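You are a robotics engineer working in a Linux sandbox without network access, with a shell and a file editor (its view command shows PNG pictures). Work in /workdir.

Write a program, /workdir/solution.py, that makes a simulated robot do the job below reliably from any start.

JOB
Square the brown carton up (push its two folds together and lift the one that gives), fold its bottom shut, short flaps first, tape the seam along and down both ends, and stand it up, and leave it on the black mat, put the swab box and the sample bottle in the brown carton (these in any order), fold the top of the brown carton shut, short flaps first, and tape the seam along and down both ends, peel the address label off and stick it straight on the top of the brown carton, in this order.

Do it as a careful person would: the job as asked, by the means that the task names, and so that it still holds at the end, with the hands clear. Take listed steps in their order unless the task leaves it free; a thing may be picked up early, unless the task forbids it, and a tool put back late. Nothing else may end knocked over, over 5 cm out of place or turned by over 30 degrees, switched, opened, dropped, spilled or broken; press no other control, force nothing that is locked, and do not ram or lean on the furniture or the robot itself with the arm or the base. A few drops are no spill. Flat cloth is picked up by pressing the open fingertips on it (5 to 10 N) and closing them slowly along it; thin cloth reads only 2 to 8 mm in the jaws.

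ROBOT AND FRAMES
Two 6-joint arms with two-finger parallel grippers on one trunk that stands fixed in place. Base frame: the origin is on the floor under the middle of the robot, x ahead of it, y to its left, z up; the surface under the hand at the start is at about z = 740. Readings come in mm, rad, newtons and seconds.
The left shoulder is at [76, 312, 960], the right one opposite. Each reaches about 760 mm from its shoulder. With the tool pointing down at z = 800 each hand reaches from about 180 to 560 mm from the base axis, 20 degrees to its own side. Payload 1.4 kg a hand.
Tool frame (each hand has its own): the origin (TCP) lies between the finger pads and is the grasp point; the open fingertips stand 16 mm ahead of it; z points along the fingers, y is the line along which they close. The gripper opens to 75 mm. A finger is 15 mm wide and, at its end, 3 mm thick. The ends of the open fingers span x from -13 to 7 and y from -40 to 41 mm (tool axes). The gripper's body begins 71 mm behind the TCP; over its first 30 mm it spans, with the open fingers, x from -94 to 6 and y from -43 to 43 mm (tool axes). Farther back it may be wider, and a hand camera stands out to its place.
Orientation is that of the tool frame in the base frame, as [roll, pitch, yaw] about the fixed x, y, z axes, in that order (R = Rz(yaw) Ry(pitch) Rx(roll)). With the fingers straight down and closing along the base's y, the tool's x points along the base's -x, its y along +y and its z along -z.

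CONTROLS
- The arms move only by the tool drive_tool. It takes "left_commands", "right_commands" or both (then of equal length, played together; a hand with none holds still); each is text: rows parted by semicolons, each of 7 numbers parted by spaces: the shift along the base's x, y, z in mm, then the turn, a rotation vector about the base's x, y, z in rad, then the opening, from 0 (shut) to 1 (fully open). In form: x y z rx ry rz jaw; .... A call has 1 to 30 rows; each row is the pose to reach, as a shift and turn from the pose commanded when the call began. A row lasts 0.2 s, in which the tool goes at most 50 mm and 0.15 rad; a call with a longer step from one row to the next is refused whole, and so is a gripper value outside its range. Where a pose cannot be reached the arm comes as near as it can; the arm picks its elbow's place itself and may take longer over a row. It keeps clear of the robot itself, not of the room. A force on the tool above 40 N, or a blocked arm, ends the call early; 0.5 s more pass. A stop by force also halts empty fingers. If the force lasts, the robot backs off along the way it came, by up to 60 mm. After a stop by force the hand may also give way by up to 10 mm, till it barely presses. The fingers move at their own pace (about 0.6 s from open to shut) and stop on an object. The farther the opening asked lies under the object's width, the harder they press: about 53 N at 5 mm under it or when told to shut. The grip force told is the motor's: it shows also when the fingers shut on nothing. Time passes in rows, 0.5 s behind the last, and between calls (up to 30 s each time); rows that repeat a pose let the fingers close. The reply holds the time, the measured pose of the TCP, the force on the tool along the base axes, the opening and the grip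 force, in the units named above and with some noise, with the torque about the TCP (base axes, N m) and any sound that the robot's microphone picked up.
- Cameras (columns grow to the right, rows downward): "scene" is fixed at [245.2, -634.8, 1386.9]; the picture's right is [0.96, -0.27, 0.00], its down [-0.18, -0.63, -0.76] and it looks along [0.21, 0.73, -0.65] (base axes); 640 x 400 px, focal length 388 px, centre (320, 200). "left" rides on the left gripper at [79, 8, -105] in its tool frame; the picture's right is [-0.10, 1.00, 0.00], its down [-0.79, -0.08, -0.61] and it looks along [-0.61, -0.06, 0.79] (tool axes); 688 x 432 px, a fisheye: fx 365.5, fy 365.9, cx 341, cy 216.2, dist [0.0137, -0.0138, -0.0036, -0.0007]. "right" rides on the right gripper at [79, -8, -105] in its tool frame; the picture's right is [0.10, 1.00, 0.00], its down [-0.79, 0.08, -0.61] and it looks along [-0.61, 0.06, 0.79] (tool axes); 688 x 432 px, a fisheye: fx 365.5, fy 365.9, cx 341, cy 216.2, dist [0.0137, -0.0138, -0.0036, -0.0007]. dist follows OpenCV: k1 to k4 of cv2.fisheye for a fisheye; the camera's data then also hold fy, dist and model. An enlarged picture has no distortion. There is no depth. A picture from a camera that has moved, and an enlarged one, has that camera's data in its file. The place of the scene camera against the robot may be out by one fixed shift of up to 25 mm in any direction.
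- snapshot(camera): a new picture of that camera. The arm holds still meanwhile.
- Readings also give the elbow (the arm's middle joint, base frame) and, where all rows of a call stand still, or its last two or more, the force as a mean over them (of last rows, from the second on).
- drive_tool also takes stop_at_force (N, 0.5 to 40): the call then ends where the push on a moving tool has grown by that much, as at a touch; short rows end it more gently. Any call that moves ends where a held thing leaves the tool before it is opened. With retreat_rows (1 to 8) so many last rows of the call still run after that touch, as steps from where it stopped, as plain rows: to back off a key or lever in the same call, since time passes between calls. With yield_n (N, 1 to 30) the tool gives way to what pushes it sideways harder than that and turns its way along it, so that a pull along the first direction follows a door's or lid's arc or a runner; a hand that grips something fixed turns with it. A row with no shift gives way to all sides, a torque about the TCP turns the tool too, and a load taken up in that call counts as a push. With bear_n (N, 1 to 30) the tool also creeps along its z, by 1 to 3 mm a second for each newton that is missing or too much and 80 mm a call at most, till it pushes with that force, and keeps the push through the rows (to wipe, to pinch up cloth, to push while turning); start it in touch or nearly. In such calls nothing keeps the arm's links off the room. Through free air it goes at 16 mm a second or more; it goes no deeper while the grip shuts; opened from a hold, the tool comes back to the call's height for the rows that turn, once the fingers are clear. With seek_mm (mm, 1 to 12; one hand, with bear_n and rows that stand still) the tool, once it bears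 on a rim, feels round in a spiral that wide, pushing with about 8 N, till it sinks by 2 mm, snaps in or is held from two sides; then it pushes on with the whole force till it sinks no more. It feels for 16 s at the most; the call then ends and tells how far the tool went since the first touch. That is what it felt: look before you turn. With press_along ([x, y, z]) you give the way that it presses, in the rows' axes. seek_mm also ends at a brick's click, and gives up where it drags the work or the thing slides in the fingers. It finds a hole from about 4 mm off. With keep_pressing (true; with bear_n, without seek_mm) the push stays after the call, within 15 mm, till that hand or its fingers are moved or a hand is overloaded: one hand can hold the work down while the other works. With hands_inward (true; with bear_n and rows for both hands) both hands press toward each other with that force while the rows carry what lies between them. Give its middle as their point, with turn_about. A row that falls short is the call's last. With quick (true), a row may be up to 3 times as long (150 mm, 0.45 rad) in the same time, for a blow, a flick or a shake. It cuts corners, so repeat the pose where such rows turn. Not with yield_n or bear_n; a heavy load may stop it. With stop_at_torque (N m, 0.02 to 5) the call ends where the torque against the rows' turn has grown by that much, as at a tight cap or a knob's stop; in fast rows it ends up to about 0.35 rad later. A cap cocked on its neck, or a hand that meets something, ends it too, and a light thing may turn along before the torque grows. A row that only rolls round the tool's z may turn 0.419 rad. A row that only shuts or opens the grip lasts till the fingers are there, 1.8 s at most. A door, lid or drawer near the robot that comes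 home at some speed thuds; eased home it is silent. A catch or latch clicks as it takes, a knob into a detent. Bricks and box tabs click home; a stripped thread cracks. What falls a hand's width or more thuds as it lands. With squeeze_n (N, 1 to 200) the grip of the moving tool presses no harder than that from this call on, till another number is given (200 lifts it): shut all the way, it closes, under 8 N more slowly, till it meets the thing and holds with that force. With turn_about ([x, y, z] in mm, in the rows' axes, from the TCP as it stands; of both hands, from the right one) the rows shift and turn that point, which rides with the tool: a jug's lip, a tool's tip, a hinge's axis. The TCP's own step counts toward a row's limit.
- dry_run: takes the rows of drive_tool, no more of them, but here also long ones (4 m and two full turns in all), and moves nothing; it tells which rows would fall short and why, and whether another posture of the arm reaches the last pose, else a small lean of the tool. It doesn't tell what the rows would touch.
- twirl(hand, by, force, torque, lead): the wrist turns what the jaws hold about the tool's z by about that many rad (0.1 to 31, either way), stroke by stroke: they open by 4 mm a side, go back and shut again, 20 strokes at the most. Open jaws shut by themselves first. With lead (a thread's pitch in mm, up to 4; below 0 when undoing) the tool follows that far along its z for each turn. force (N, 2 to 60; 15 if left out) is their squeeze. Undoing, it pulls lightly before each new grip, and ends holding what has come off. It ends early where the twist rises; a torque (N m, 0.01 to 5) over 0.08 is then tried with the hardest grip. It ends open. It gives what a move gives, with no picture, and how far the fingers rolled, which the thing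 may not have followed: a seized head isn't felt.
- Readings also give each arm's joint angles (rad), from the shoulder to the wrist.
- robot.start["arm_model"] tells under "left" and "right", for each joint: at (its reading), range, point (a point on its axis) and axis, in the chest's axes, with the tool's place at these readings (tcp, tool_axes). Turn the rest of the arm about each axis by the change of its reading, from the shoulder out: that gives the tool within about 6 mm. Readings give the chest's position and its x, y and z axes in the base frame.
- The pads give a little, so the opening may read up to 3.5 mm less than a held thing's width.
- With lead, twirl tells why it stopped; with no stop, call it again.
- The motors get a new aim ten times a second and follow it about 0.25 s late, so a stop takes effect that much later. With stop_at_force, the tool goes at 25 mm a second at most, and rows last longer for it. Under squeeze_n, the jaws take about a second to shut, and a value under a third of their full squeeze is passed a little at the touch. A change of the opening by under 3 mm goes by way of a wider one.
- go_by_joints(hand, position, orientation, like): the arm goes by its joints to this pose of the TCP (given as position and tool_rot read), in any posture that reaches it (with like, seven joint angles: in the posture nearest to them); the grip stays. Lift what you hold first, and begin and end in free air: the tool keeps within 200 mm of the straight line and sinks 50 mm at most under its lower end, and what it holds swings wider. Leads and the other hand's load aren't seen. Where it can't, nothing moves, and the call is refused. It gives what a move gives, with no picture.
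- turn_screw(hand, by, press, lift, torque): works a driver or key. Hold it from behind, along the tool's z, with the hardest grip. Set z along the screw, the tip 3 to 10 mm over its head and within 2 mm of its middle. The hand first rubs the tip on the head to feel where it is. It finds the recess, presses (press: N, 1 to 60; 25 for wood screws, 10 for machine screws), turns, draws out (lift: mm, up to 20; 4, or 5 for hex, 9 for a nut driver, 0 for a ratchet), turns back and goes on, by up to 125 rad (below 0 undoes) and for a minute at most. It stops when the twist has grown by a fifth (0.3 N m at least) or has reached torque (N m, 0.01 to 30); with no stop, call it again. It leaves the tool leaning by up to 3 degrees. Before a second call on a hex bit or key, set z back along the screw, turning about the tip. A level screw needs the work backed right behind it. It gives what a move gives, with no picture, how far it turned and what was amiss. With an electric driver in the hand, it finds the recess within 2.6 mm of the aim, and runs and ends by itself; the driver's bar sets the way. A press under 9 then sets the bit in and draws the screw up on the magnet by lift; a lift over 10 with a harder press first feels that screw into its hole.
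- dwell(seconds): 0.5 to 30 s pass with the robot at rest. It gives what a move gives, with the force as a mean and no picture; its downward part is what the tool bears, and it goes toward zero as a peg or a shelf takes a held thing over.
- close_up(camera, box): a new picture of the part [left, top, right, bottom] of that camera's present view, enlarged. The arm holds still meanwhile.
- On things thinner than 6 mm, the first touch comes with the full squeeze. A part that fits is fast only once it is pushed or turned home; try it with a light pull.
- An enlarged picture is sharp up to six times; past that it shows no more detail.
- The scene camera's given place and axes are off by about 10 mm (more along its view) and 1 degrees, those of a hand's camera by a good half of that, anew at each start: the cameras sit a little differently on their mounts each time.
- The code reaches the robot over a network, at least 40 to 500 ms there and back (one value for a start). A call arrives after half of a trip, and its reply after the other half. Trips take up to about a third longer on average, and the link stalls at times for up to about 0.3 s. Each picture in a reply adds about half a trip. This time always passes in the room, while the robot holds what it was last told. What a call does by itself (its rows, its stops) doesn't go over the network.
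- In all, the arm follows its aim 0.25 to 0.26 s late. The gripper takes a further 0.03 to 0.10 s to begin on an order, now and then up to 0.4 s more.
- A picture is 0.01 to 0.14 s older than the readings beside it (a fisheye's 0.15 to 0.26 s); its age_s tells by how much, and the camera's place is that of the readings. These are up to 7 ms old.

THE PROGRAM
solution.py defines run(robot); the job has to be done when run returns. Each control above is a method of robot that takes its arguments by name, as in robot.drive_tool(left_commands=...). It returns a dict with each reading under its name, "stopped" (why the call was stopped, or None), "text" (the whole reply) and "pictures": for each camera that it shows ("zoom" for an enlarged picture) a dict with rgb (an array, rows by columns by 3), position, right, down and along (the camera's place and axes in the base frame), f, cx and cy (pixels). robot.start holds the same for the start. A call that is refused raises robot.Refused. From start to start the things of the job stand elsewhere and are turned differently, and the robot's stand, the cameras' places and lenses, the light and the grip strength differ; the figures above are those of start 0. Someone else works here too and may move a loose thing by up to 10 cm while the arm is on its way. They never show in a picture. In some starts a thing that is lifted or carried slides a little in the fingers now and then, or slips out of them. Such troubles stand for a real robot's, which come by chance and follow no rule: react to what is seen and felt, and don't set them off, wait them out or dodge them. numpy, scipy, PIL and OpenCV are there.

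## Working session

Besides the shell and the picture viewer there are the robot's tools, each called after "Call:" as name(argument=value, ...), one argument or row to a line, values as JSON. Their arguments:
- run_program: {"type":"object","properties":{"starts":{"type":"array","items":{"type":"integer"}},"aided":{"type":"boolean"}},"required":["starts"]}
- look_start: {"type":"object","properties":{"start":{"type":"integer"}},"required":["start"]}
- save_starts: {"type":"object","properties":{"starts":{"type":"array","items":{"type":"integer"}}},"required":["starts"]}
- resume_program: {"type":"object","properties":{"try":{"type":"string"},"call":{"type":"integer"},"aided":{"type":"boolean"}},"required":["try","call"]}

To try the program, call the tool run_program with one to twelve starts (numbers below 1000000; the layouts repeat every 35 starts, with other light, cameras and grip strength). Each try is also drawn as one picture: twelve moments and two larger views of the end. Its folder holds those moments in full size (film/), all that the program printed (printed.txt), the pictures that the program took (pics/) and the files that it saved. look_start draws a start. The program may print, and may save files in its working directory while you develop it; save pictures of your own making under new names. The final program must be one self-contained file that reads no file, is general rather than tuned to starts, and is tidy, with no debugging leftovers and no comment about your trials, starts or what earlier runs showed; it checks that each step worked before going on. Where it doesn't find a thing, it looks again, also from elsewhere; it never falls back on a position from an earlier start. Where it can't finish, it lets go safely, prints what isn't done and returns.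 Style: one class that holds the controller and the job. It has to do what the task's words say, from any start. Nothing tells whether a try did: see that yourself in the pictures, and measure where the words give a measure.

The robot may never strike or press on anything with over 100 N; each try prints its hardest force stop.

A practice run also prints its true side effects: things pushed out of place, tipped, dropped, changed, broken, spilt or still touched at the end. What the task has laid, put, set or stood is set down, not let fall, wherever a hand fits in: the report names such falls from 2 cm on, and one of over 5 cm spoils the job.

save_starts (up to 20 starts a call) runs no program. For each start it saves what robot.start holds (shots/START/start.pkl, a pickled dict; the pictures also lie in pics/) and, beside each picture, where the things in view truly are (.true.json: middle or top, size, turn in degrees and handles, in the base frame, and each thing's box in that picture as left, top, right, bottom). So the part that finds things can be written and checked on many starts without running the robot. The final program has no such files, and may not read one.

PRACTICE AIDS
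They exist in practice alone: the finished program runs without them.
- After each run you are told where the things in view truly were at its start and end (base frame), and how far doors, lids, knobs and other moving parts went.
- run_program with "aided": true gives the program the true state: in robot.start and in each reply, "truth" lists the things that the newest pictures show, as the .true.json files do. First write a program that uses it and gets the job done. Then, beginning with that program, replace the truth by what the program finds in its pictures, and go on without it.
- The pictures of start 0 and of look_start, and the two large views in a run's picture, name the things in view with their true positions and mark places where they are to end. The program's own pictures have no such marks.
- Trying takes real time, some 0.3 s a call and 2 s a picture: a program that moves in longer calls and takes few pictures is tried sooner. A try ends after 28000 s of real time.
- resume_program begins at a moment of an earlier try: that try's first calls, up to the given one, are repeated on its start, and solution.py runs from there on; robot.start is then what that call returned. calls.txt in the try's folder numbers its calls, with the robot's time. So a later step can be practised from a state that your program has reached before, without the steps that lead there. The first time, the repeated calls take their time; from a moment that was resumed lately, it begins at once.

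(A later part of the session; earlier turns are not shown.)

```bash
cd /workdir && cat src/a_base.py src/b_things.py
```

```text
"""Squares, tapes, fills and labels a carton with two arms, guided by the hand cameras.

Lengths are in mm, angles in degrees and forces in N.  The arms' readings are off by some
degrees, so every picture also serves to calibrate them against the edges of the mat.  A place
is (x, y, yaw) on the table.  The carton is worked on with its seam along the base's y.
"""
from types import SimpleNamespace

import cv2
import numpy as np
from scipy.sparse.csgraph import dijkstra
from scipy.spatial.distance import cdist
from scipy.spatial.transform import Rotation

# ----------------------------------------------------------------------------- geometry

X, Y, Z = np.eye(3)
ZERO = np.zeros(3)
DOWN = np.diag([-1.0, 1.0, -1.0])


def vec(*parts):
    return np.stack(np.broadcast_arrays(*parts), -1).astype(float)


def norm(v):
    return np.linalg.norm(v, axis=-1)


def unit(v):
    return v / (norm(v)[..., None] + 1e-12)


def sin(angle):
    return np.sin(np.radians(angle))


def cos(angle):
    return np.cos(np.radians(angle))


def atan(y, x):
    return np.degrees(np.arctan2(y, x))


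def wrap(angle, period=360):
    return (angle + period / 2) % period - period / 2


def about(axis, angle):
    R = np.zeros(np.shape(angle) + (3, 3))
    i, j = (axis + 1) % 3, (axis + 2) % 3
    R[..., axis, axis] = 1
    R[..., i, i] = R[..., j, j] = cos(angle)
    R[..., j, i], R[..., i, j] = sin(angle), -sin(angle)
    return R


def rx(angle):
    return about(0, angle)


def ry(angle):
    return about(1, angle)


def rz(angle):
    return about(2, angle)


def spin(vector):
    return Rotation.from_rotvec(np.radians(vector)).as_matrix()


def spin_of(R):
    return np.degrees(Rotation.from_matrix(R).as_rotvec())


def back(R):
    return np.swapaxes(R, -1, -2)


def grid(*axes):
    return np.stack(np.meshgrid(*axes, indexing="ij"), -1).reshape(-1, len(axes)).astype(float)


def at(place, point):
    """Where a point of a thing lies when the thing is at that place."""
    place = np.asarray(place, float)
    return place * (1, 1, 0) + (rz(place[..., 2]) @ np.asarray(point, float)[..., None])[..., 0]


def block(length, width, low, high, x=0.0, y=0.0):
    """Corners of a box: the lower ring, then the upper ring."""
    ring = [(x + a * length / 2, y + b * width / 2) for a, b in ((-1, -1), (1, -1), (1, 1), (-1, 1))]
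    return np.array([(*corner, z) for z in (low, high) for corner in ring])


def drum(radius, low, high, x=0.0, y=0.0):
    ring = np.arange(0, 360, 30)
    return np.vstack([vec(x + 1.02 * radius * cos(ring), y + 1.02 * radius * sin(ring), z) for z in (low, high)])


def solid(place, corners):
    """The box round these corners, as an obstacle: centre, half sizes, axes."""
    low, high = corners.reshape(-1, 3).min(0), corners.reshape(-1, 3).max(0)
    return at(place, (low + high) / 2), (high - low) / 2, rz(place[2])


def box_gap(centres, radii, solids):
    """The least gap between a set of balls (last axis) and the solids."""
    gap = np.full(centres.shape[:-2], np.inf)
    for middle, half, axes in solids:
        out = np.abs((centres - middle) @ axes) - half
        distance = norm(np.maximum(out, 0)) + np.minimum(out.max(-1), 0)
        gap = np.minimum(gap, (distance - radii).min(-1))
    return gap


def climb(score, centre, spread, rng, first=1200, rounds=11):
    """Maximises a score of many guesses at once, by a narrowing random search."""
    spread = np.asarray(spread, float)
    guesses = np.vstack([centre, centre + spread * rng.uniform(-1, 1, (first, len(spread)))])
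    for step in 0.2 * 0.62 ** np.arange(rounds):
        best = guesses[np.argsort(-score(guesses))[:10]]
        moved = np.repeat(best, 10, axis=0) + step * spread * rng.normal(size=(100, len(spread)))
        guesses = np.vstack([best, moved])
    scores = score(guesses)
    return guesses[scores.argmax()], scores.max()


def slopes(function, x):
    value = function(x)
    return value, np.stack([(function(x + step) - value) / 0.01 for step in 0.01 * np.eye(len(x))], 1)


# ----------------------------------------------------------------------------- the arms

SIDES = {"left": 1, "right": -1}
OTHER = {"left": "right", "right": "left"}
LOWEST = np.array([-140.0, -88, 2, -88, -88, -118])
HIGHEST = np.array([140.0, 118, 175, 88, 88, 118])
STIFFNESS = np.array([300, 350, 350, 14, 13, 8]) * 1000 * np.pi / 180  # N mm a degree
SWEEP = np.array([7, 7, 6, 4, 3, 2])  # about how far a degree of each joint moves the hand
UPPER_ARM, FOREARM, FOREARM_BEND, WRIST = 264.0, 252.2, 13.76, 74.0
FLANGE = vec(44, 0, 166.5)  # from the wrist's centre to the TCP
TIP = vec(1.5, 0, 16)  # the middle of the shut fingertips
CORNER = vec(7, 0, 16)  # their corner at the camera's side
APEXES = vec(6, (-39, 39), 14.5)  # the open fingertips' outermost corners, as the camera sees them
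NO_FIX = np.zeros(18)  # a fix holds joint offsets, the foot's shift and turn, the camera's shift and turn
FIX_SPREAD = np.repeat([2.5, 3, 0.8, 6, 0.8], [6, 3, 3, 3, 3])
PLAY = np.repeat([1.0, 0.25], 3)  # what a fix cannot tell of a camera's pose


def forward(side, fix, q):
    """The tool's pose (p, R), the joints' origins and their axes."""
    a, b, c, d, e, f = np.moveaxis(q + fix[:6], -1, 0)
    swing = spin(fix[9:12]) @ rz(a)
    wrist = swing @ ry(b + c + d - 180)
    R = wrist @ rx(e) @ DOWN @ rz(f)
    foot = vec(60, 300 * side, 960) + fix[6:9] + 0 * swing[..., 0]
    shoulder = foot + 20 * swing[..., 0]
    elbow = shoulder + UPPER_ARM * (swing @ ry(b))[..., 2]
    knuckle = elbow + FOREARM * (swing @ ry(b + c - FOREARM_BEND))[..., 2]
    centre = knuckle - WRIST * wrist[..., 2]
    axes = [swing[..., 2]] + [swing[..., 1]] * 3 + [wrist[..., 0], R[..., 2]]
    origins = [foot, shoulder, elbow, knuckle, centre, centre]
    return SimpleNamespace(p=centre + R @ FLANGE, R=R, origins=np.stack(origins, -2), axes=np.stack(axes, -2))


def inverse(side, fix, p, R):
    """The joint readings for a tool pose, and how many degrees they keep from their limits."""
    foot = spin(fix[9:12])
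    centre = (p - R @ FLANGE - vec(60, 300 * side, 960) - fix[6:9]) @ foot
    a = atan(centre[..., 1], centre[..., 0])
    local = back(foot @ rz(a)) @ R
    e = np.degrees(np.arcsin(np.clip(local[..., 1, 2], -1, 1)))
    pitch = wrap(atan(-local[..., 0, 2], -local[..., 2, 2]) + 60) - 60
    roll = back(ry(pitch) @ rx(e) @ DOWN) @ local
    out = np.hypot(centre[..., 0], centre[..., 1]) - 20 + WRIST * sin(pitch)
    up = centre[..., 2] + WRIST * cos(pitch)
    fold = (out ** 2 + up ** 2 - UPPER_ARM ** 2 - FOREARM ** 2) / (2 * UPPER_ARM * FOREARM)
    bend = np.degrees(np.arccos(np.clip(fold, -1, 1)))
    b = atan(out, up) - atan(FOREARM * sin(bend), UPPER_ARM + FOREARM * cos(bend))
    c = bend + FOREARM_BEND
    q = vec(a, b, c, pitch + 180 - b - c, e, atan(roll[..., 1, 0], roll[..., 0, 0])) - fix[:6]
    slack = np.minimum(q - LOWEST, HIGHEST - q).min(-1)
    return q, np.minimum(slack, 150 * (0.985 - fold))


def hand_balls(jaw):
    """Balls (x, y, z, radius) that fill the gripper and its camera, in the tool's frame."""
    fingers = ((13, -2, 5, 2.5), (0, -13, 4, 4), (-18, -27, 3, 5.5), (-36, -40, 0, 8), (-52, -70, -2, 11))
    balls = [(x, side * (37.5 * jaw + radius), z, radius)
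             for side in (1, -1) for z, low, high, radius in fingers
             for x in np.linspace(low, high, 2 + (high - low > 25))]
    balls += [(x, y, -76, 17) for x in (-79, -54, -29, -4) for y in (-27, 0, 27)]
    balls += [(-40, 0, z, 30) for z in (-110, -145)] + [(-78, 0, -100, 16)]
    balls += [(x, 0, -125, 9) for x in (10, 35, 60)] + [(93, 0, -122, 18)]
    return np.array(balls, float)


def arm_balls(pose, held):
    """Centres and radii of balls that fill an arm in these poses, from the hand to the foot."""
    foot, shoulder, elbow, knuckle, centre = np.moveaxis(pose.origins[..., :5, :], -2, 0)
    links = ((centre, centre - 20 * pose.axes[..., 5, :], 34, 2), (knuckle, centre + 50 * pose.axes[..., 4, :], 34, 2),
             (elbow, knuckle, 40, 6), (shoulder, elbow, 42, 5), (foot - 50 * Z, shoulder, 50, 2))
    centres = [pose.p[..., None, :] + held[:, :3] @ back(pose.R)]
    centres += [np.linspace(start, end, count, axis=-2) for start, end, _, count in links]
    radii = [held[:, 3]] + [np.full(count, radius) for _, _, radius, count in links]
    return np.concatenate(centres, -2), np.concatenate(radii)


def aim(p, R, jaw=None, force=ZERO, point=TIP):
    """A pose to go to: a point of the tool at p, where it presses with that force."""
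    return SimpleNamespace(p=np.asarray(p, float), R=R, jaw=jaw, force=np.asarray(force, float), point=point)


def on(place, p, R, jaw=None, force=ZERO, point=TIP):
    """An aim given in the frame of a thing at that place."""
    return aim(at(place, p), rz(place[..., 2]) @ R, jaw, at(place * Z, force), point)


def shifted(target, by, jaw=None):
    return aim(target.p + by, target.R, target.jaw if jaw is None else jaw, ZERO, target.point)


def pressing(target, force):
    return aim(target.p, target.R, target.jaw, force, target.point)


def over(target, side, height, jaw=None):
    """The aim drawn back along the fingers; far from the shoulder, the hand also leans back toward it."""
    out = (target.p - vec(60, 300 * side, 0)) * (1, 1, 0)
    R = spin(np.cross(unit(out), Z) * height * np.clip((norm(out)[..., None] - 330) / 1000, 0, 0.2)) @ target.R
    return aim(target.p - height * R[..., 2], R, target.jaw if jaw is None else jaw, ZERO, target.point)


def both(way):
    """The aims of both hands, from a function of the side."""
    return {hand: way(side) for hand, side in SIDES.items()}


def leaning(side, pitch, lean):
    """Fingers down, the hand pitched toward the robot and leaning to its own side."""
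    return ry(-pitch) @ rx(-side * lean) @ DOWN


# ----------------------------------------------------------------------------- pictures

FOCAL, WIDTH, HEIGHT = 340.0, 1000, 620  # the pinhole camera that the fisheyes are redrawn as
MIDDLE = vec(WIDTH / 2, HEIGHT / 2)


def project(eye, points):
    local = (points - eye[0]) @ eye[1]
    return MIDDLE + FOCAL * local[..., :2] / np.maximum(local[..., 2:], 10)


def rays(pixels):
    return unit(np.concatenate([(pixels - MIDDLE) / FOCAL, np.ones_like(pixels[..., :1])], -1))


def nudged(eye, change):
    return eye[0] + change[:3], spin(change[3:]) @ eye[1]


def sample(image, pixels):
    pixels = pixels.astype(np.float32)
    return cv2.remap(image, pixels[..., 0], pixels[..., 1], cv2.INTER_LINEAR, borderMode=cv2.BORDER_REPLICATE)


def ramp(value, middle, width):
    return np.clip((value - middle) / width, -1, 1)


def evidence(view, kind):
    """For each pixel, from -1 to 1, whether it shows that colour; 0 where it cannot tell."""
    if kind not in view.maps:
        red, yellow, light = view.red, view.yellow, view.light
        brown = np.minimum(ramp(red + yellow, 0.24, 0.1), ramp(red, 0.05, 0.06))
        gaudy = ramp(red + yellow, 0.8, 0.15)
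        found = {
            "brown": lambda: np.minimum(brown, (1 - gaudy) / 2),
            "gaudy": lambda: np.maximum(np.minimum(gaudy, ramp(red, 0.2, 0.1)), np.minimum(brown, 0)),
            "green": lambda: np.minimum(ramp(-red, 0.3, 0.12), ramp(yellow, -0.12, 0.1)),
            "blue": lambda: np.minimum(ramp(-yellow, 0.42, 0.12), ramp(light, -1.5, 0.2)),
            "shaded blue": lambda: ramp(-yellow, 0.36, 0.12),
            "dark": lambda: np.minimum(ramp(-light, 0.42, 0.2), ramp(-light - 8 * (red + yellow), 1.25, 0.45))
            * (1 - brown) / 2,
            "white": lambda: np.minimum(ramp(light, -0.55, 0.25), ramp(-yellow, 0.035, 0.03)),
        }[kind]()
        view.maps[kind] = np.where(view.hidden, 0, found).astype(np.float32)
    return view.maps[kind]


def cover(view, kind, outlines):
    """The evidence for a colour summed over silhouettes, each that of some prisms, given their corners' pixels."""
    if kind not in view.sums:
        view.sums[kind] = cv2.integral(evidence(view, kind), sdepth=cv2.CV_32F)
    outlines = outlines.astype(np.float32) + 0.5
    count = outlines.shape[2] // 2
    ring, following = np.arange(count), (np.arange(count) + 1) % count
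    starts = outlines[:, None, :, np.r_[ring, ring + count, ring]]
    spans = outlines[:, None, :, np.r_[following, following + count, ring + count]] - starts
    rows = outlines[..., 1]
    cuts = np.linspace(rows.min((1, 2)), rows.max((1, 2)), 33, axis=1, dtype=np.float32)[..., None]
    upper, lower = cuts[:, :-1], cuts[:, 1:]
    along = ((upper + lower)[..., None] / 2 - starts[..., 1]) / (spans[..., 1] + 1e-4)
    columns, crossed = starts[..., 0] + along * spans[..., 0], np.abs(along - 0.5) <= 0.5
    left = np.sort(np.where(crossed, columns, WIDTH).min(3).clip(-1, WIDTH), 2)
    right = np.sort(np.where(crossed.any(3), np.where(crossed, columns, -1).max(3), WIDTH).clip(-1, WIDTH), 2)
    left[..., 1:] = np.maximum(left[..., 1:], right[..., :-1])
    corners = ((right, lower, 1), (left, lower, -1), (right, upper, -1), (left, upper, 1))
    return sum(sign * sample(view.sums[kind], vec(x, y.clip(-1, HEIGHT)).reshape(len(x), -1, 2))
               for x, y, sign in corners).sum(1)


def match(views, shape, places):
    """How well a shape, a list of (colour, corners, weight), fits the pictures at each place."""
    return sum(weight * cover(view, kind, project(view.eye, at(places[:, None, None], corners)))
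               for view in views for kind, corners, weight in shape)


def fill(views, shape, place):
    """The share of a shape's silhouettes that shows its colours, and the share that is in sight."""
    right = seen = whole = 0
    for view in views:
        for kind, corners, _ in shape:
            pixels = project(view.eye, at(place, corners.reshape(-1, 3)))
            hull = cv2.convexHull(pixels.clip(-3000, 3000).astype(np.int32))
            values = evidence(view, kind)[cv2.fillConvexPoly(np.zeros((HEIGHT, WIDTH), np.uint8), hull, 1) > 0]
            right, seen, whole = right + (values > 0).sum(), seen + (values != 0).sum(), whole + cv2.contourArea(hull)
    return right / (seen + 1), seen / (whole + 1)


def rim(length, width, z):
    """Points along the edges of a rectangle, and the edges' outward normals."""
    corners = block(length, width, z, z)[:4]
    spans = np.roll(corners, -1, 0) - corners
    steps = np.linspace(0.03, 0.97, 36)[:, None, None]
    return (corners + steps * spans).reshape(-1, 3), np.tile(unit(np.cross(spans, Z)), (36, 1))


def find_edges(view, eye, points, normals, kind, reach):
    """Seeks a colour's edge near these points; gives which were found, and their planes through the camera."""
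    pixels = project(eye, points)
    along = unit(project(eye, points + np.cross(Z, normals)) - pixels)
    across = along[:, ::-1] * (1, -1)
    across *= np.sign(((project(eye, points + normals) - pixels) * across).sum(1))[:, None]
    offsets = np.arange(-reach - 5, reach + 6)
    line = (pixels[:, None] + offsets[:, None] * across[:, None]).clip(-1, WIDTH)
    colour = sample(evidence(view, kind), line)
    windows = np.lib.stride_tricks.sliding_window_view(colour, 11, axis=1)
    step = np.minimum(windows[..., :3].mean(2), -windows[..., -3:].mean(2))
    sharp = windows[..., :5].mean(2) - windows[..., 6:].mean(2)
    best = np.argmax((step + sharp) * (1 - 0.3 * np.abs(offsets[5:-5]) / reach), 1)
    found = step[np.arange(len(best)), best] > 0.45
    pixels = pixels + across * (best - reach)[:, None]
    profile = sample(view.rgb, (pixels[:, None] + np.arange(-4, 4.1, 0.5)[:, None] * across[:, None]).clip(-1, WIDTH))
    outside = profile[:, -3:].mean(1, keepdims=True)
    contrast = profile[:, :3].mean(1, keepdims=True) - outside
    inside = ((profile - outside) * contrast).sum(2) / ((contrast ** 2).sum(2) + 1e-6)
    pixels = pixels + across * (inside.clip(0, 1).sum(1) / 2 - 4.25)[:, None]
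    return found, unit(np.cross(rays(pixels), rays(pixels + along)))


def misfit(eye, points, planes):
    """By about how many pixels the points miss their planes."""
    local = ((points - eye[0])[..., None, :] @ eye[1])[..., 0, :]
    return FOCAL * (unit(local) * planes).sum(-1)


# ----------------------------------------------------------------------------- the things

TABLE, MAT_TOP = 740.0, 742.0
MAT_SIZE, FLAT_SIZE = (290, 390), (241, 342)
RIMS = {"mat": (*rim(*MAT_SIZE, MAT_TOP), "dark", 1.2), "flat": (*rim(*FLAT_SIZE, 751), "brown", 3.5)}
PLATFORM = solid(ZERO, block(336, 880, 800, 868))
FURNITURE = {  # round the mat
    "rack": block(600, 600, 0, 2000, 355, 680),
    "leaflet": block(300, 500, TABLE, 1010, 370, 0),
    "wall": block(300, 3000, 0, 2000, 520, 0),
    "towel": block(190, 400, TABLE, 798, -25, -615),
    "clutter": block(300, 300, TABLE, 800, 220, -650),
}
END, SIDE, BOARD, FLAP = 103.5, 73.5, 3.5, 70.0  # the carton's half length, half width, board and flaps
BOTTOM, TOP = 916.0, 848.0  # the height of its shut flaps when it stands upside down, and upright
TALL, SHUT = (block(2 * SIDE, 2 * END, MAT_TOP, top) for top in (BOTTOM, TOP))
LYING = block(174, 2 * END, MAT_TOP, 889)
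LABEL_SIZE, FEEDER_EDGE = (114, 76), -33


def flapped(top, angles):
    """The standing carton's body and its upper flaps (near, far, left, right), bent in by these angles."""
    parts = [block(2 * SIDE, 2 * END, MAT_TOP, top - 1)]
    for angle, out, far, half in zip(angles, (-X, X, Y, -Y), (71.5, 71.5, 101.5, 101.5), (END, END, 70, 70)):
        plate = block(BOARD, 2 * half, 0, FLAP) @ back(rz(atan(out[1], out[0])) @ ry(-angle))
        parts.append(plate + far * out + (top - 2) * Z)
    return np.array(parts)


SHAPES = {
    "flat": [("brown", block(*FLAT_SIZE, 745, 751), 1)],
    "box": [("green", block(105, 45, TABLE, 780), 1)],
    "bottle": [("blue", drum(19, 798, 814), 1)],
    "gun": [("gaudy", block(120, 22, 755, 783, -93, -17), 1), ("gaudy", drum(55, 745, 795, 37, 7.5), 1)],
    "label": [("white", block(*LABEL_SIZE, 815, 815), 1), ("dark", block(118, 120, TABLE, 814, 26), 1),
              ("dark", block(*LABEL_SIZE, 815, 815), -2)],
}
HAUNTS = {  # the hand that handles a thing, and the middle and spread of its places round the mat
    "gun": ("right", (50, -320, 0), (170, 130, 180)),
    "box": ("left", (0, 240, 0), (230, 160, 90)),
    "bottle": ("left", (20, 210, 0), (250, 190, 0)),
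    "label": ("left", (130, 270, 0), (130, 110, 50)),
}
BULK = {
    "label": [block(118, 120, TABLE, 816, 26), block(*LABEL_SIZE, 811, 816)],
    "box": [SHAPES["box"][0][1]],
    "bottle": [drum(23, TABLE, 814)],
    "gun": [block(130, 24, TABLE, 785, -88, -17), block(112, 112, TABLE, 798, 37, 7.5),
            block(65, 48, TABLE, 798, 122, -40)],
}
BALLS = {  # balls that fill the things that are carried
    "gun": np.array([(x, -17, 769, 17) for x in range(-140, -30, 20)] + [(105, -30, 769, 22)]
                    + [(37 + 30 * cos(a), 7.5 + 30 * sin(a), 769, 30) for a in range(0, 360, 45)]
                    + [(141, -50, z, 12.5) for z in (754, 769, 784)] + [(125, -30, z, 7) for z in (749, 769, 789)]),
    "box": grid((-32, 0, 32), [0], [760], [29]),
    "bottle": grid([0], [0], (764, 792), [28]),
}
GRIPS = {  # the fingers' least opening before the grip, their squeeze, and the widths that they may then read
    "gun": (0.7, 200, (15, 27)), "box": (0.8, 25, (39, 54)), "bottle": (0.75, 25, (32, 41)),
}
SQUARING_HANDS = (0, 0, 30, 28), (-40, 0, 16, 16), (40, 25, 35, 30)  # liked, least and most
HANDLES = {"box": (12, 775), "bottle": (0, 816)}  # the box is held off centre, to lie clear of the right flap
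BY_THE_BUTT = vec(-75, -17, 766), DOWN  # the two grips on the gun's handle
BY_THE_NECK = vec(-52, -17, 766), rz(180) @ DOWN
GUN_WEIGHT, GUN_BALANCE = 4.3, vec(10, -5, 769)
ROLLER, ROLLER_RADIUS = (vec(141, -50, 769) - BY_THE_NECK[0]) @ BY_THE_NECK[1], 12.5  # in the tool's frame


def lying_tube(angle):
    """Corners of the carton opened by that angle, about the middle of the long wall that it lies on."""
    lean, rise = 140 * cos(angle), 140 * sin(angle) + 2 * BOARD
    ring = ((-END, 0 * rise), (END, 0 * rise), (END - lean, rise), (-END - lean, rise))
    return np.stack([vec(x, y, MAT_TOP + z) for x in (-120.5, 120.5) for y, z in ring], -2)


def standing_tube(angle):
    """Corners of the same when it stands on its top flaps, about its middle."""
    return np.stack([vec(x * sin(angle), y - x * cos(angle), z)
                     for x, y, z in block(2 * SIDE, 2 * END, MAT_TOP, 983)], -2)


def pinch(place, side, point, pitch, off=0, force=0):
    """A shut hand on an end wall of the carton, which it touches with one corner only, so that the carton can pivot."""
    R = leaning(side, pitch, 38) @ rz(-20 * side)
    return on(place, point + side * (END + off) * Y, R, 0, -side * force * Y, CORNER)
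```

```bash
cd /workdir && cat src/c_core.py
```

```text
class Packer:
    """The controller of both arms, and the job."""

    def __init__(self, robot):
        self.robot = robot
        self.rng = np.random.default_rng(0)
        self.arms = {hand: SimpleNamespace(side=side, fix=NO_FIX, jaw=1.0, weight=0.0, balance=ZERO,
                                           held=None, cargo=np.zeros((0, 4)), colours=[], visited=[], apexes=None)
                     for hand, side in SIDES.items()}
        self.places = {}  # where each thing was last seen
        self.homes = {}  # where it was first picked up
        self.solids = {}  # what the arms keep clear of
        self.sightings = []  # edges of known outlines in pictures, for the calibration
        self.sighted_flat = None  # where the flat carton lay in them
        self.views = []  # the latest pictures of the carton
        self.stage = None  # where the gun lies between its uses
        self.read(robot.start)
        for hand, arm in self.arms.items():
            self.rest(hand)
            picture = robot.start["pictures"][hand]
            p, R = arm.sent
            axes = Rotation.from_matrix(np.c_[picture["right"], picture["down"], picture["along"]]).as_matrix()
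            arm.mount = (picture["position"] - p) @ R, R.T @ axes
            lens = [[picture["f"], 0, picture["cx"]], [0, picture["fy"], picture["cy"]], [0, 0, 1]]
            pinhole = [[FOCAL, 0, MIDDLE[0]], [0, FOCAL, MIDDLE[1]], [0, 0, 1]]
            arm.lens = cv2.fisheye.initUndistortRectifyMap(
                np.array(lens), np.array(picture["dist"], float), np.eye(3), np.array(pinhole), (WIDTH, HEIGHT),
                cv2.CV_32FC1)

    # ------------------------------------------------------------------------- moving

    def call(self, control, **arguments):
        reply = getattr(self.robot, control)(**arguments)
        if "left_tool_rot" in reply:
            self.read(reply)
        return reply

    def read(self, reply):
        self.reply = {key: value for key, value in reply.items() if key != "pictures"}
        for hand, arm in self.arms.items():
            R = Rotation.from_euler("xyz", reply[hand + "_tool_rot"]).as_matrix()
            arm.q = inverse(arm.side, NO_FIX, np.array(reply[hand + "_position"]), R)[0]
            arm.width = reply[hand + "_width"]

    def rest(self, hand):
        """Takes the arm's measured pose as the commanded one."""
        arm = self.arms[hand]
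        pose = forward(arm.side, NO_FIX, arm.q)
        arm.sent, arm.ordered, arm.goal, arm.force, arm.bias = (pose.p, pose.R), arm.q, arm.q, ZERO, np.zeros(6)

    def pose(self, hand, q=None):
        arm = self.arms[hand]
        return forward(arm.side, arm.fix, arm.q if q is None else q)

    def where(self, hand, point=TIP):
        pose = self.pose(hand)
        return pose.p + pose.R @ point

    def joints(self, hand, target):
        arm = self.arms[hand]
        return inverse(arm.side, arm.fix, target.p - target.R @ target.point, target.R)

    def order(self, hand, q, force=ZERO, point=TIP):
        """What the soft joints must be told so as to stand at q, bear their load and press with that force."""
        arm, pose = self.arms[hand], self.pose(hand, q)
        torque = 0
        for push, spot in ((force, point), (arm.weight * Z, arm.balance)):
            lever = (pose.p + pose.R @ spot)[..., None, :] - pose.origins
            torque = torque + (np.cross(pose.axes, lever) * push[..., None, :]).sum(-1)
        return np.clip(q + torque / STIFFNESS + arm.bias, LOWEST + 0.7, HIGHEST - 0.7)

    def drive(self, orders, jaws, hold=0, **options):
        """Plays lists of joint orders and openings, with rows between where a step would be too long."""
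        marks = {hand: np.c_[np.vstack([self.arms[hand].ordered, q]), np.r_[self.arms[hand].jaw, jaws[hand]]]
                 for hand, q in orders.items()}
        counts = 1
        for hand, mark in marks.items():
            pose = forward(SIDES[hand], NO_FIX, np.linspace(mark[:-1, :6], mark[1:, :6], 9))
            turns = norm(spin_of((pose.R[1:] @ back(pose.R[:-1])).reshape(-1, 3, 3))).reshape(8, -1)
            steps = np.maximum(norm(np.diff(pose.p, axis=0)) / 44, turns / 7.8).max(0) * 8
            counts = np.maximum(counts, np.ceil(steps).astype(int))
        times = np.concatenate([k + np.arange(1, n + 1) / n for k, n in enumerate(counts)] + [[len(counts)] * hold])
        heard = ""
        while len(times):
            rows = {hand: vec(*(np.interp(times[:30], np.arange(len(mark)), column) for column in mark.T))
                    for hand, mark in marks.items()}
            poses = {hand: forward(SIDES[hand], NO_FIX, row[:, :6]) for hand, row in rows.items()}
            turns = {hand: np.radians(spin_of(pose.R @ self.arms[hand].sent[1].T)) for hand, pose in poses.items()}
            count = min(np.argmax(np.r_[norm(turn) > 2.4, True]) for turn in turns.values())
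            for hand, pose in poses.items():
                arm = self.arms[hand]
                table = np.c_[pose.p - arm.sent[0], turns[hand], rows[hand][:, 6]][:count]
                options[hand + "_commands"] = ";".join(" ".join("%.5f" % x for x in row) for row in table)
            reply = self.call("drive_tool", **options)
            for hand, pose in poses.items():
                arm = self.arms[hand]
                arm.sent = pose.p[count - 1], pose.R[count - 1]
                arm.ordered, arm.jaw = rows[hand][count - 1, :6], rows[hand][count - 1, 6]
            if reply["stopped"] or "out of reach" in reply["text"]:
                for hand in marks:
                    self.rest(hand)
                raise RuntimeError("a move was cut short: %s" % (reply["stopped"] or "out of reach"))
            heard += "".join(line for line in reply["text"].splitlines() if line.startswith("heard"))
            times = times[count:]
        return heard

    def move(self, speed=30, hold=0, **ways):
        """Moves the hands in straight lines through their aims, at so many mm a row."""
        ways = {hand: way if isinstance(way, list) else [way] for hand, way in ways.items()}
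        orders, jaws = {hand: [] for hand in ways}, {hand: [self.arms[hand].jaw] for hand in ways}
        state = {hand: (self.arms[hand].goal, self.arms[hand].force) for hand in ways}
        for leg in range(max(map(len, ways.values()))):
            spans, count = {}, 1
            for hand, way in ways.items():
                target, pose = way[min(leg, len(way) - 1)], self.pose(hand, state[hand][0])
                shift, turn = target.p - pose.p - pose.R @ target.point, spin_of(target.R @ pose.R.T)
                spans[hand] = target, shift, turn
                count = max(count, norm(shift) / speed, norm(turn) / 6, norm(target.force - state[hand][1]) / 6)
            to_go = np.linspace(1, 0, int(np.ceil(count)) + 1)[1:, None]
            for hand, (target, shift, turn) in spans.items():
                q, slack = self.joints(hand, aim(target.p - to_go * shift, spin(-to_go * turn) @ target.R,
                                                 point=target.point))
                if slack.min() < -1:
                    raise RuntimeError("the %s hand cannot reach %s" % (hand, target.p.round()))
                force = target.force + to_go * (state[hand][1] - target.force)
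                orders[hand] += list(self.order(hand, q, force, target.point))
                jaw = jaws[hand][-1] if target.jaw is None else target.jaw
                jaws[hand] += list(jaw + to_go[:, 0] * (jaws[hand][-1] - jaw))
                state[hand] = q[-1], target.force
        for hand in ways:
            self.arms[hand].goal, self.arms[hand].force = state[hand]
        return self.drive(orders, {hand: jaw[1:] for hand, jaw in jaws.items()}, hold)

    def lag(self, hand, point=TIP):
        """From where the point of the tool is to where it should be."""
        goal = self.pose(hand, self.arms[hand].goal)
        return goal.p + goal.R @ point - self.where(hand, point)

    def trim(self, hand, point=TIP, touching=None, gain=0.8):
        """Makes the next orders allow for the lag, except along the direction of a touch."""
        arm = self.arms[hand]
        if touching is None:
            arm.bias = arm.bias + gain * (arm.goal - arm.q)
        else:
            lag, goal = self.lag(hand, point), self.pose(hand, arm.goal)
            lag = lag - touching * (lag @ touching)
            arm.bias = arm.bias + gain * (inverse(arm.side, arm.fix, goal.p + lag, goal.R)[0] - arm.goal)

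    def reach(self, speed=20, within=1.5, **targets):
        """Moves through free air and corrects until the hands are there."""
        for _ in range(4):
            self.move(speed, 1, **targets)
            if all(norm(self.lag(hand, target.point)) < within for hand, target in targets.items()):
                return
            for hand in targets:
                self.trim(hand)

    def grip(self, hand, jaw, squeeze=200):
        """Only opens or shuts the fingers; gives the opening in mm."""
        self.drive({hand: [self.arms[hand].ordered]}, {hand: [jaw]}, 5 if jaw == 0 else 2, squeeze_n=squeeze)
        return self.arms[hand].width

    # ------------------------------------------------------------------------- planning

    def balls(self, hand, q=None, jaw=None):
        arm = self.arms[hand]
        return arm_balls(self.pose(hand, q), np.vstack([arm.cargo, hand_balls(arm.jaw if jaw is None else jaw)]))

    def obstacles(self, ignore=()):
        return [box for name, boxes in self.solids.items() if name not in ignore for box in boxes]

    def room(self, hand, q, jaw=None, ignore=()):
        """The gap between the arm in these postures and the table, the things and the other arm."""
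        centres, radii = self.balls(hand, q, jaw)
        if "fingers" in ignore:
            count = len(self.arms[hand].cargo)
            centres, radii = centres[..., count:, :], radii[count:]
        gap = box_gap(centres[..., :-2, :], radii[:-2], [PLATFORM, *self.obstacles(ignore)])
        bulky = radii > (9 if "fingers" in ignore else 0)
        gap = np.minimum(gap, (centres[..., 2] - radii)[..., bulky].min(-1) - MAT_TOP)
        if "arm" not in ignore:
            others, sizes = self.balls(OTHER[hand])
            apart = (cdist(centres.reshape(-1, 3), others) - sizes).min(1).reshape(centres.shape[:-1]) - radii
            gap = np.minimum(gap, apart.min(-1) - 12)
        return gap

    def route(self, hand, goal, jaw, hints, wide):
        """Postures that lead to the goal, so wide of everything, by a lazy search of a random road map."""
        arm = self.arms[hand]
        ends = np.array([arm.goal, goal])
        pose = self.pose(hand, ends)
        clear = [inverse(arm.side, arm.fix, pose.p + way * far, pose.R)
                 for way in (Z, -pose.R[..., 2], unit(Z - pose.R[..., 2])) for far in (30, 70, 120, 180)]
        between = np.linspace(*ends, 110) + self.rng.normal(size=(110, 6)) * (25, 0, 0, 0, 20, 15)
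        between[:, 1:4] = self.rng.uniform((-50, 35, -25), (45, 125, 84), (110, 3))
        near = np.linspace(*ends, 70) + self.rng.normal(size=(70, 6)) * 13 - (0, 10, 5, 0, 0, 0)
        nodes = np.vstack([q[slack > 3] for q, slack in clear] + [between, near, *hints])
        nodes = nodes.clip(LOWEST + (4, 4, 4, 4, 12, 4), HIGHEST - (4, 4, 4, 4, 12, 4))
        nodes = np.vstack([ends, nodes[self.room(hand, nodes, jaw) > wide / 2]])
        start_gaps = self.room(hand, ends, jaw)
        cost = cdist(nodes * SWEEP, nodes * SWEEP) + 60
        checked = set()
        for _ in range(500):
            distance, before = dijkstra(cost, indices=1, return_predecessors=True)
            if distance[0] > 1e5:
                break
            path = [0]
            while path[-1] != 1:
                path.append(before[path[-1]])
            for i, j in zip(path, path[1:]):
                if (i, j) not in checked:
                    q = np.linspace(nodes[i], nodes[j], int(cost[i, j] / 22))
                    needed = np.minimum(wide, (start_gaps - 2 + wide / 150 * cdist(q * SWEEP, ends * SWEEP)).min(1))
                    if (self.room(hand, q, jaw) < needed).any():
                        cost[i, j] = cost[j, i] = np.inf
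                        break
                    checked.add((i, j))
            else:
                return nodes[path[1:]]
        return None

    def travel(self, hand, goal, jaw=None, hints=(), hold=0):
        """Takes one arm round all obstacles to a posture or an aim."""
        arm = self.arms[hand]
        if isinstance(goal, SimpleNamespace):
            jaw, (goal, slack) = goal.jaw, self.joints(hand, goal)
            if slack < 0:
                raise RuntimeError("the %s hand cannot reach its next pose" % hand)
        jaw = arm.jaw if jaw is None else jaw
        for wide in (22, 22, 14, 8, 3):
            path = self.route(hand, goal, max(jaw, arm.width / 75), hints, wide)
            if path is not None:
                break
        else:
            raise RuntimeError("the %s hand finds no free way" % hand)
        marks = np.vstack([arm.goal, path])
        path = np.vstack([np.linspace(a, b, 2 + int(np.abs(b - a).max() / 25))[1:] for a, b in zip(marks, path)])
        arm.goal, arm.force, arm.bias = goal, ZERO, np.zeros(6)
        self.drive({hand: self.order(hand, path)}, {hand: [jaw] * len(path)}, hold)
        return marks

    def park(self, hand):
        """Draws the arm back to its own side, above the robot's platform."""
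        posture = vec(10 * SIDES[hand], -22, 118, 74, 0, 0)
        if (self.arms[hand].goal != posture).any():
            self.travel(hand, posture)

    def bring(self, **targets):
        """Takes both hands to their aims, one after the other."""
        for hand, other in (("left", "right"), ("right", "left")):
            if self.room(hand, self.joints(hand, targets[hand])[0], ignore=[*self.solids, "fingers"]) > 15:
                self.travel(hand, targets[hand])
                self.travel(other, targets[other])
                return
        self.park("right")
        self.travel("left", targets["left"])
        self.travel("right", targets["right"])

    def leeway(self, ways, ignore=(), other_arm=False, work=()):
        """For each variant of the hands' aims: the least of the room round the arms and thrice the joints' slack.

        The work is solids that only the fingers may come near.
        """
        worst = np.inf
        for hand, way in ways.items():
            for target in way:
                q, slack = self.joints(hand, target)
                room = self.room(hand, q, target.jaw, ["fingers", *ignore] + ["arm"] * (not other_arm))
                worst = np.minimum(worst, np.minimum(3 * slack, room))
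                if work:
                    centres, radii = self.balls(hand, q, target.jaw)
                    worst = np.minimum(worst, box_gap(centres[..., radii > 8, :], radii[radii > 8], work))
        return worst

    def apart(self, aims):
        """The gap between the two arms at these aims."""
        (left, left_radii), (right, right_radii) = (self.balls(hand, self.joints(hand, aims[hand])[0], 0)
                                                    for hand in SIDES)
        squares = (left ** 2).sum(-1)[..., None] + (right ** 2).sum(-1)[..., None, :] - 2 * left @ back(right)
        return (np.sqrt(np.abs(squares)) - left_radii[:, None] - right_radii).min((-1, -2))

    def choose(self, leeway, liked, low, high, enough=25):
        """Of a plan's settings within bounds, those with enough leeway that lie nearest to the liked ones."""
        liked, low, high = (np.array(values, float) for values in (liked, low, high))

        def score(settings):
            inside = settings.clip(low, high)
            cost = (((settings - liked) / (high - low + 1e-6)) ** 2).sum(1)
            return np.minimum(leeway(*inside.T), enough) - 12 * cost

        best = climb(score, (low + high) / 2, (high - low) / 2, self.rng, 500, 7)[0].clip(low, high)
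        return best, float(leeway(*best[:, None])[0])

    # ------------------------------------------------------------------------- seeing

    def eye(self, hand, q, fix=None):
        """The pose of a hand's camera."""
        arm = self.arms[hand]
        fix = arm.fix if fix is None else fix
        pose, (p, R) = forward(arm.side, fix, q), nudged(arm.mount, fix[12:])
        return pose.p + pose.R @ p, pose.R @ R

    def develop(self, hand, picture):
        """Redraws a picture without distortion, in colours taken against the table's, with the arms masked."""
        arm = self.arms[hand]
        rgb = cv2.remap(np.asarray(picture["rgb"], np.float32), *arm.lens, cv2.INTER_LINEAR, borderValue=(-999,) * 3)
        outside = rgb[..., 0] < 0
        rgb = np.maximum(rgb, 0)
        tone = np.log(cv2.GaussianBlur(rgb, (0, 0), 0.9) + 2)
        tones = np.stack([tone[..., 0] - tone[..., 1], tone[..., 1] - tone[..., 2], tone.mean(2)])
        own = np.zeros((HEIGHT, WIDTH), np.uint8)
        parts = [[(x, side * (arm.width / 2 + out), z) for z, ends, thick in sections for x in ends for out in (0, thick)]
                 for side in (1, -1)
                 for sections in (((17, (-6, 8), 3), (-10, (-25, 8), 7)), ((-10, (-25, 8), 7), (-58, (-60, 4), 27)))]
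        for part in parts + [grid((-94, 6), (-50, 50), (-61, -63))]:
            pixels = project(nudged(arm.mount, arm.fix[12:]), np.array(part, float))
            cv2.fillConvexPoly(own, cv2.convexHull(pixels.astype(np.int32)), 1)
        grey = np.median(tones[:, (own > 0) & ~outside][:, ::7], 1)
        few = tones[:, ~outside][:, ::23]
        pale = (np.abs(few[0] + few[1] - grey[0] - grey[1] - 0.08) < 0.13) & (few[2] > np.percentile(few[2], 72))
        if pale.mean() > 0.03:
            arm.colours.append(np.median(few[:, pale], 1))
        red, yellow, light = tones - np.median(arm.colours or [grey + (0.02, 0.08, 1.2)], 0).astype("f4")[:, None, None]
        hidden = cv2.dilate(own | outside, np.ones((9, 9) if arm.apexes is not None else (27, 27), np.uint8))
        eye = self.eye(hand, arm.q)
        centres, radii = self.balls(OTHER[hand])
        for pixel, centre, radius in zip(project(eye, centres), (centres - eye[0]) @ eye[1], radii):
            if centre[2] > 0.35 * norm(centre):
                size = FOCAL * (radius + 10) * norm(centre) / centre[2] ** 2
                cv2.circle(hidden, (int(pixel[0]), int(pixel[1])), int(size), 1, -1)
        return SimpleNamespace(hand=hand, q=arm.q, eye=eye, rgb=rgb, red=red, yellow=yellow, light=light,
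                               hidden=hidden > 0, maps={}, sums={})

    def register(self, view, names, reaches=(10, 5, 3), spread=(4, 1)):
        """Fits a picture's camera pose to the edges of the mat or the flat carton, and notes them."""
        change, spread = np.zeros(6), np.repeat(spread, 3)
        for reach in reaches:
            parts = []
            for name in names:
                points, normals, kind, noise = RIMS[name]
                place = self.places[name]
                found, planes = find_edges(view, nudged(view.eye, change), at(place, points),
                                           normals @ rz(place[2]).T, kind, reach)
                count = found.sum()
                parts.append((points[found], at(place, points[found]), planes[found], np.full(count, noise),
                              np.full(count, name == "flat")))
            points, spots, planes, noise, on_flat = (np.concatenate(column) for column in zip(*parts))
            if len(points) < 20:
                return False
            for _ in range(4):
                miss, slope = slopes(lambda x: misfit(nudged(view.eye, x), spots, planes) / noise, change)
                weighted = slope.T / (1 + (miss / (0.22 * reach)) ** 2)
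                change = change - np.linalg.solve(weighted @ slope + np.diag(spread ** -2.0),
                                                  weighted @ miss + change / spread ** 2)
        good = np.flatnonzero(np.abs(miss) < 0.9)
        if len(good) < max(20, 0.6 * len(miss)):
            return False
        view.eye = nudged(view.eye, change)
        keep = self.rng.permutation(good)[:48]
        play = slope[keep] * PLAY
        whiten = np.linalg.inv(np.linalg.cholesky(np.eye(len(keep)) + play @ play.T)) / noise[keep]
        self.sightings.append(SimpleNamespace(hand=view.hand, q=view.q, points=points[keep], planes=planes[keep],
                                              on_flat=on_flat[keep], whiten=whiten))
        return True

    def calibrate(self, flat_place):
        """Fits both arms' fixes and the mat's place to all sightings; gives the place of the sighted flat carton."""
        hands = list(self.arms)
        groups = [[s for s in self.sightings if s.hand == hand] for hand in hands]
        sizes = [len(s.points) for group in groups for s in group]

        def misses(x):
            parts, tips = [], []
            for hand, group, fix in zip(hands, groups, x[:36].reshape(2, 18)):
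                if group:
                    eyes = zip(*self.eye(hand, np.array([s.q for s in group]), fix))
                    on_mat, on_flat = (rz(x[k + 2]).T for k in (36, 39))
                    for s, (p, R) in zip(group, eyes):
                        spots = np.where(s.on_flat[:, None], s.points @ on_flat + (x[39], x[40], 0),
                                         s.points @ on_mat + (x[36], x[37], 0))
                        parts.append(s.whiten @ (FOCAL * (unit((spots - p) @ R) * s.planes).sum(1)))
                arm = self.arms[hand]
                if arm.apexes is not None:
                    tips.append((project(nudged(arm.mount, fix[12:]), APEXES) - arm.apexes).ravel())
            return np.concatenate(parts + tips + [x[:36] / np.tile(FIX_SPREAD, 2), [x[38] / 2]])

        x = np.r_[self.arms["left"].fix, self.arms["right"].fix, self.places["mat"], flat_place]
        for _ in range(4):
            miss, slope = slopes(misses, x)
            errors = np.array([(part ** 2).sum() for part in np.split(miss, np.cumsum(sizes))[:-1]])
            weights = np.ones(len(miss))
            weights[:sum(sizes)] = np.repeat(1 / (1 + errors / max(30, 3 * np.median(errors))), sizes)
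            weighted = slope.T * weights
            step = np.linalg.solve(weighted @ slope + 1e-6 * np.eye(len(x)), weighted @ miss)
            x = x - step
            if np.abs(step).max() < 0.3:
                break
        self.arms["left"].fix, self.arms["right"].fix, self.places["mat"] = x[:18], x[18:36], x[36:39]
        return x[39:]

    def snap(self, hand):
        return self.develop(hand, self.call("snapshot", camera=hand)["pictures"][hand])

    def vantage(self, hand, target, distance, steep, inward, novelty, ignore):
        """A posture from which the camera has a free sight of the target, not far off and not used before."""
        arm, count = self.arms[hand], 4000
        facing = rz(-arm.side * self.rng.uniform(*inward, count)) @ ry(self.rng.uniform(*steep, count) - 90) @ DOWN
        eyes = target - facing[..., 2] * self.rng.uniform(*distance, (count, 1))
        R = facing @ rz(self.rng.uniform(-180, 180, count)) @ ry(22)
        q, slack = inverse(arm.side, arm.fix, eyes - R @ arm.mount[0], R)
        usable = (slack > 6) & (np.abs(q[:, 4]) < 65)
        q, eyes = q[usable], eyes[usable]
        cost = norm((q - arm.q) * SWEEP)
        if arm.visited:
            cost -= novelty * cdist(q, arm.visited).min(1).clip(0, 60)
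        others, sizes = self.balls(OTHER[hand])
        for batch in np.array_split(np.argsort(cost), 1 + len(cost) // 50):
            sight = np.linspace(eyes[batch], np.broadcast_to(target, (len(batch), 3)), 12, axis=1)[:, :-1]
            past_arm = (cdist(sight.reshape(-1, 3), others) - sizes).min(1).reshape(-1, 11) - np.linspace(20, 90, 11)
            free = (self.room(hand, q[batch], 1) > 30) & (past_arm.min(1) > 0)
            free &= box_gap(sight, 15, self.obstacles(ignore)) > 0
            if free.any():
                arm.visited.append(q[batch[free.argmax()]])
                return arm.visited[-1]
        return None

    def peer(self, hand, target, distance=(290, 400), steep=(50, 88), inward=(-180, 180), novelty=6,
             ignore=("carton",)):
        """Goes where the target can be seen and takes a picture; inward is the heading toward the other arm's side."""
        for ease in (0, 0, 0.3, 1, 2):
            goal = self.vantage(hand, target, distance + vec(0, 80 * ease), (steep + ease * vec(-10, 12)).clip(30, 88),
                                inward + ease * vec(-40, 40), novelty, ignore)
            if goal is not None:
                self.travel(hand, goal, 1, hold=1)
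                return self.snap(hand)
            self.park(OTHER[hand])
        raise RuntimeError("the %s camera finds no free view" % hand)

    def look(self, hand, target, **options):
        """A picture of the target whose camera pose is fitted to the mat, which also refines the calibration."""
        view = self.peer(hand, target, **options)
        if self.register(view, ["mat"]):
            self.sighted_flat = self.calibrate(self.sighted_flat)
        return view

    def fit(self, views, shape, near, spread, first=1200, doubt=0):
        """The place near another where a shape fits the pictures best, and its score, less so much doubt a mm."""
        return climb(lambda places: match(views, shape, places) / (1 + doubt * norm((places - near)[:, :2])),
                     np.asarray(near, float), spread, self.rng, first)

    def note(self, name, place, corners=None):
        """Remembers where a thing is, also as an obstacle."""
        self.places[name] = place
        self.solids[name] = [solid(place, part) for part in (BULK[name] if corners is None else [corners])]

    def find_apexes(self, hand, views):
        """Finds the open fingertips in the pictures: they are what stays dark in all."""
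        arm = self.arms[hand]
        light = np.max([view.light + 2 * (view.red + view.yellow) for view in views], 0)
        apexes = []
        for column, row in project(arm.mount, APEXES).astype(int):
            patch = cv2.resize(light[row - 30:row + 50, column - 40:column + 40], None, fx=4, fy=4)
            dark = np.percentile(patch[240:], 15)
            parts = cv2.connectedComponents((patch < dark + 0.55).astype(np.uint8))[1]
            rows, columns = np.nonzero(parts == np.bincount(parts[-1], minlength=2)[1:].argmax() + 1)
            if not len(rows) or rows.min() < 8 or (rows < rows.min() + 40).sum() > 2000:
                return
            apexes.append((column - 40.4 + columns[rows < rows.min() + 6].mean() / 4, row - 30.4 + rows.min() / 4))
        if (np.abs(np.diff(apexes - project(arm.mount, APEXES), axis=0)) < (20, 7)).all():
            arm.apexes = np.array(apexes)
```

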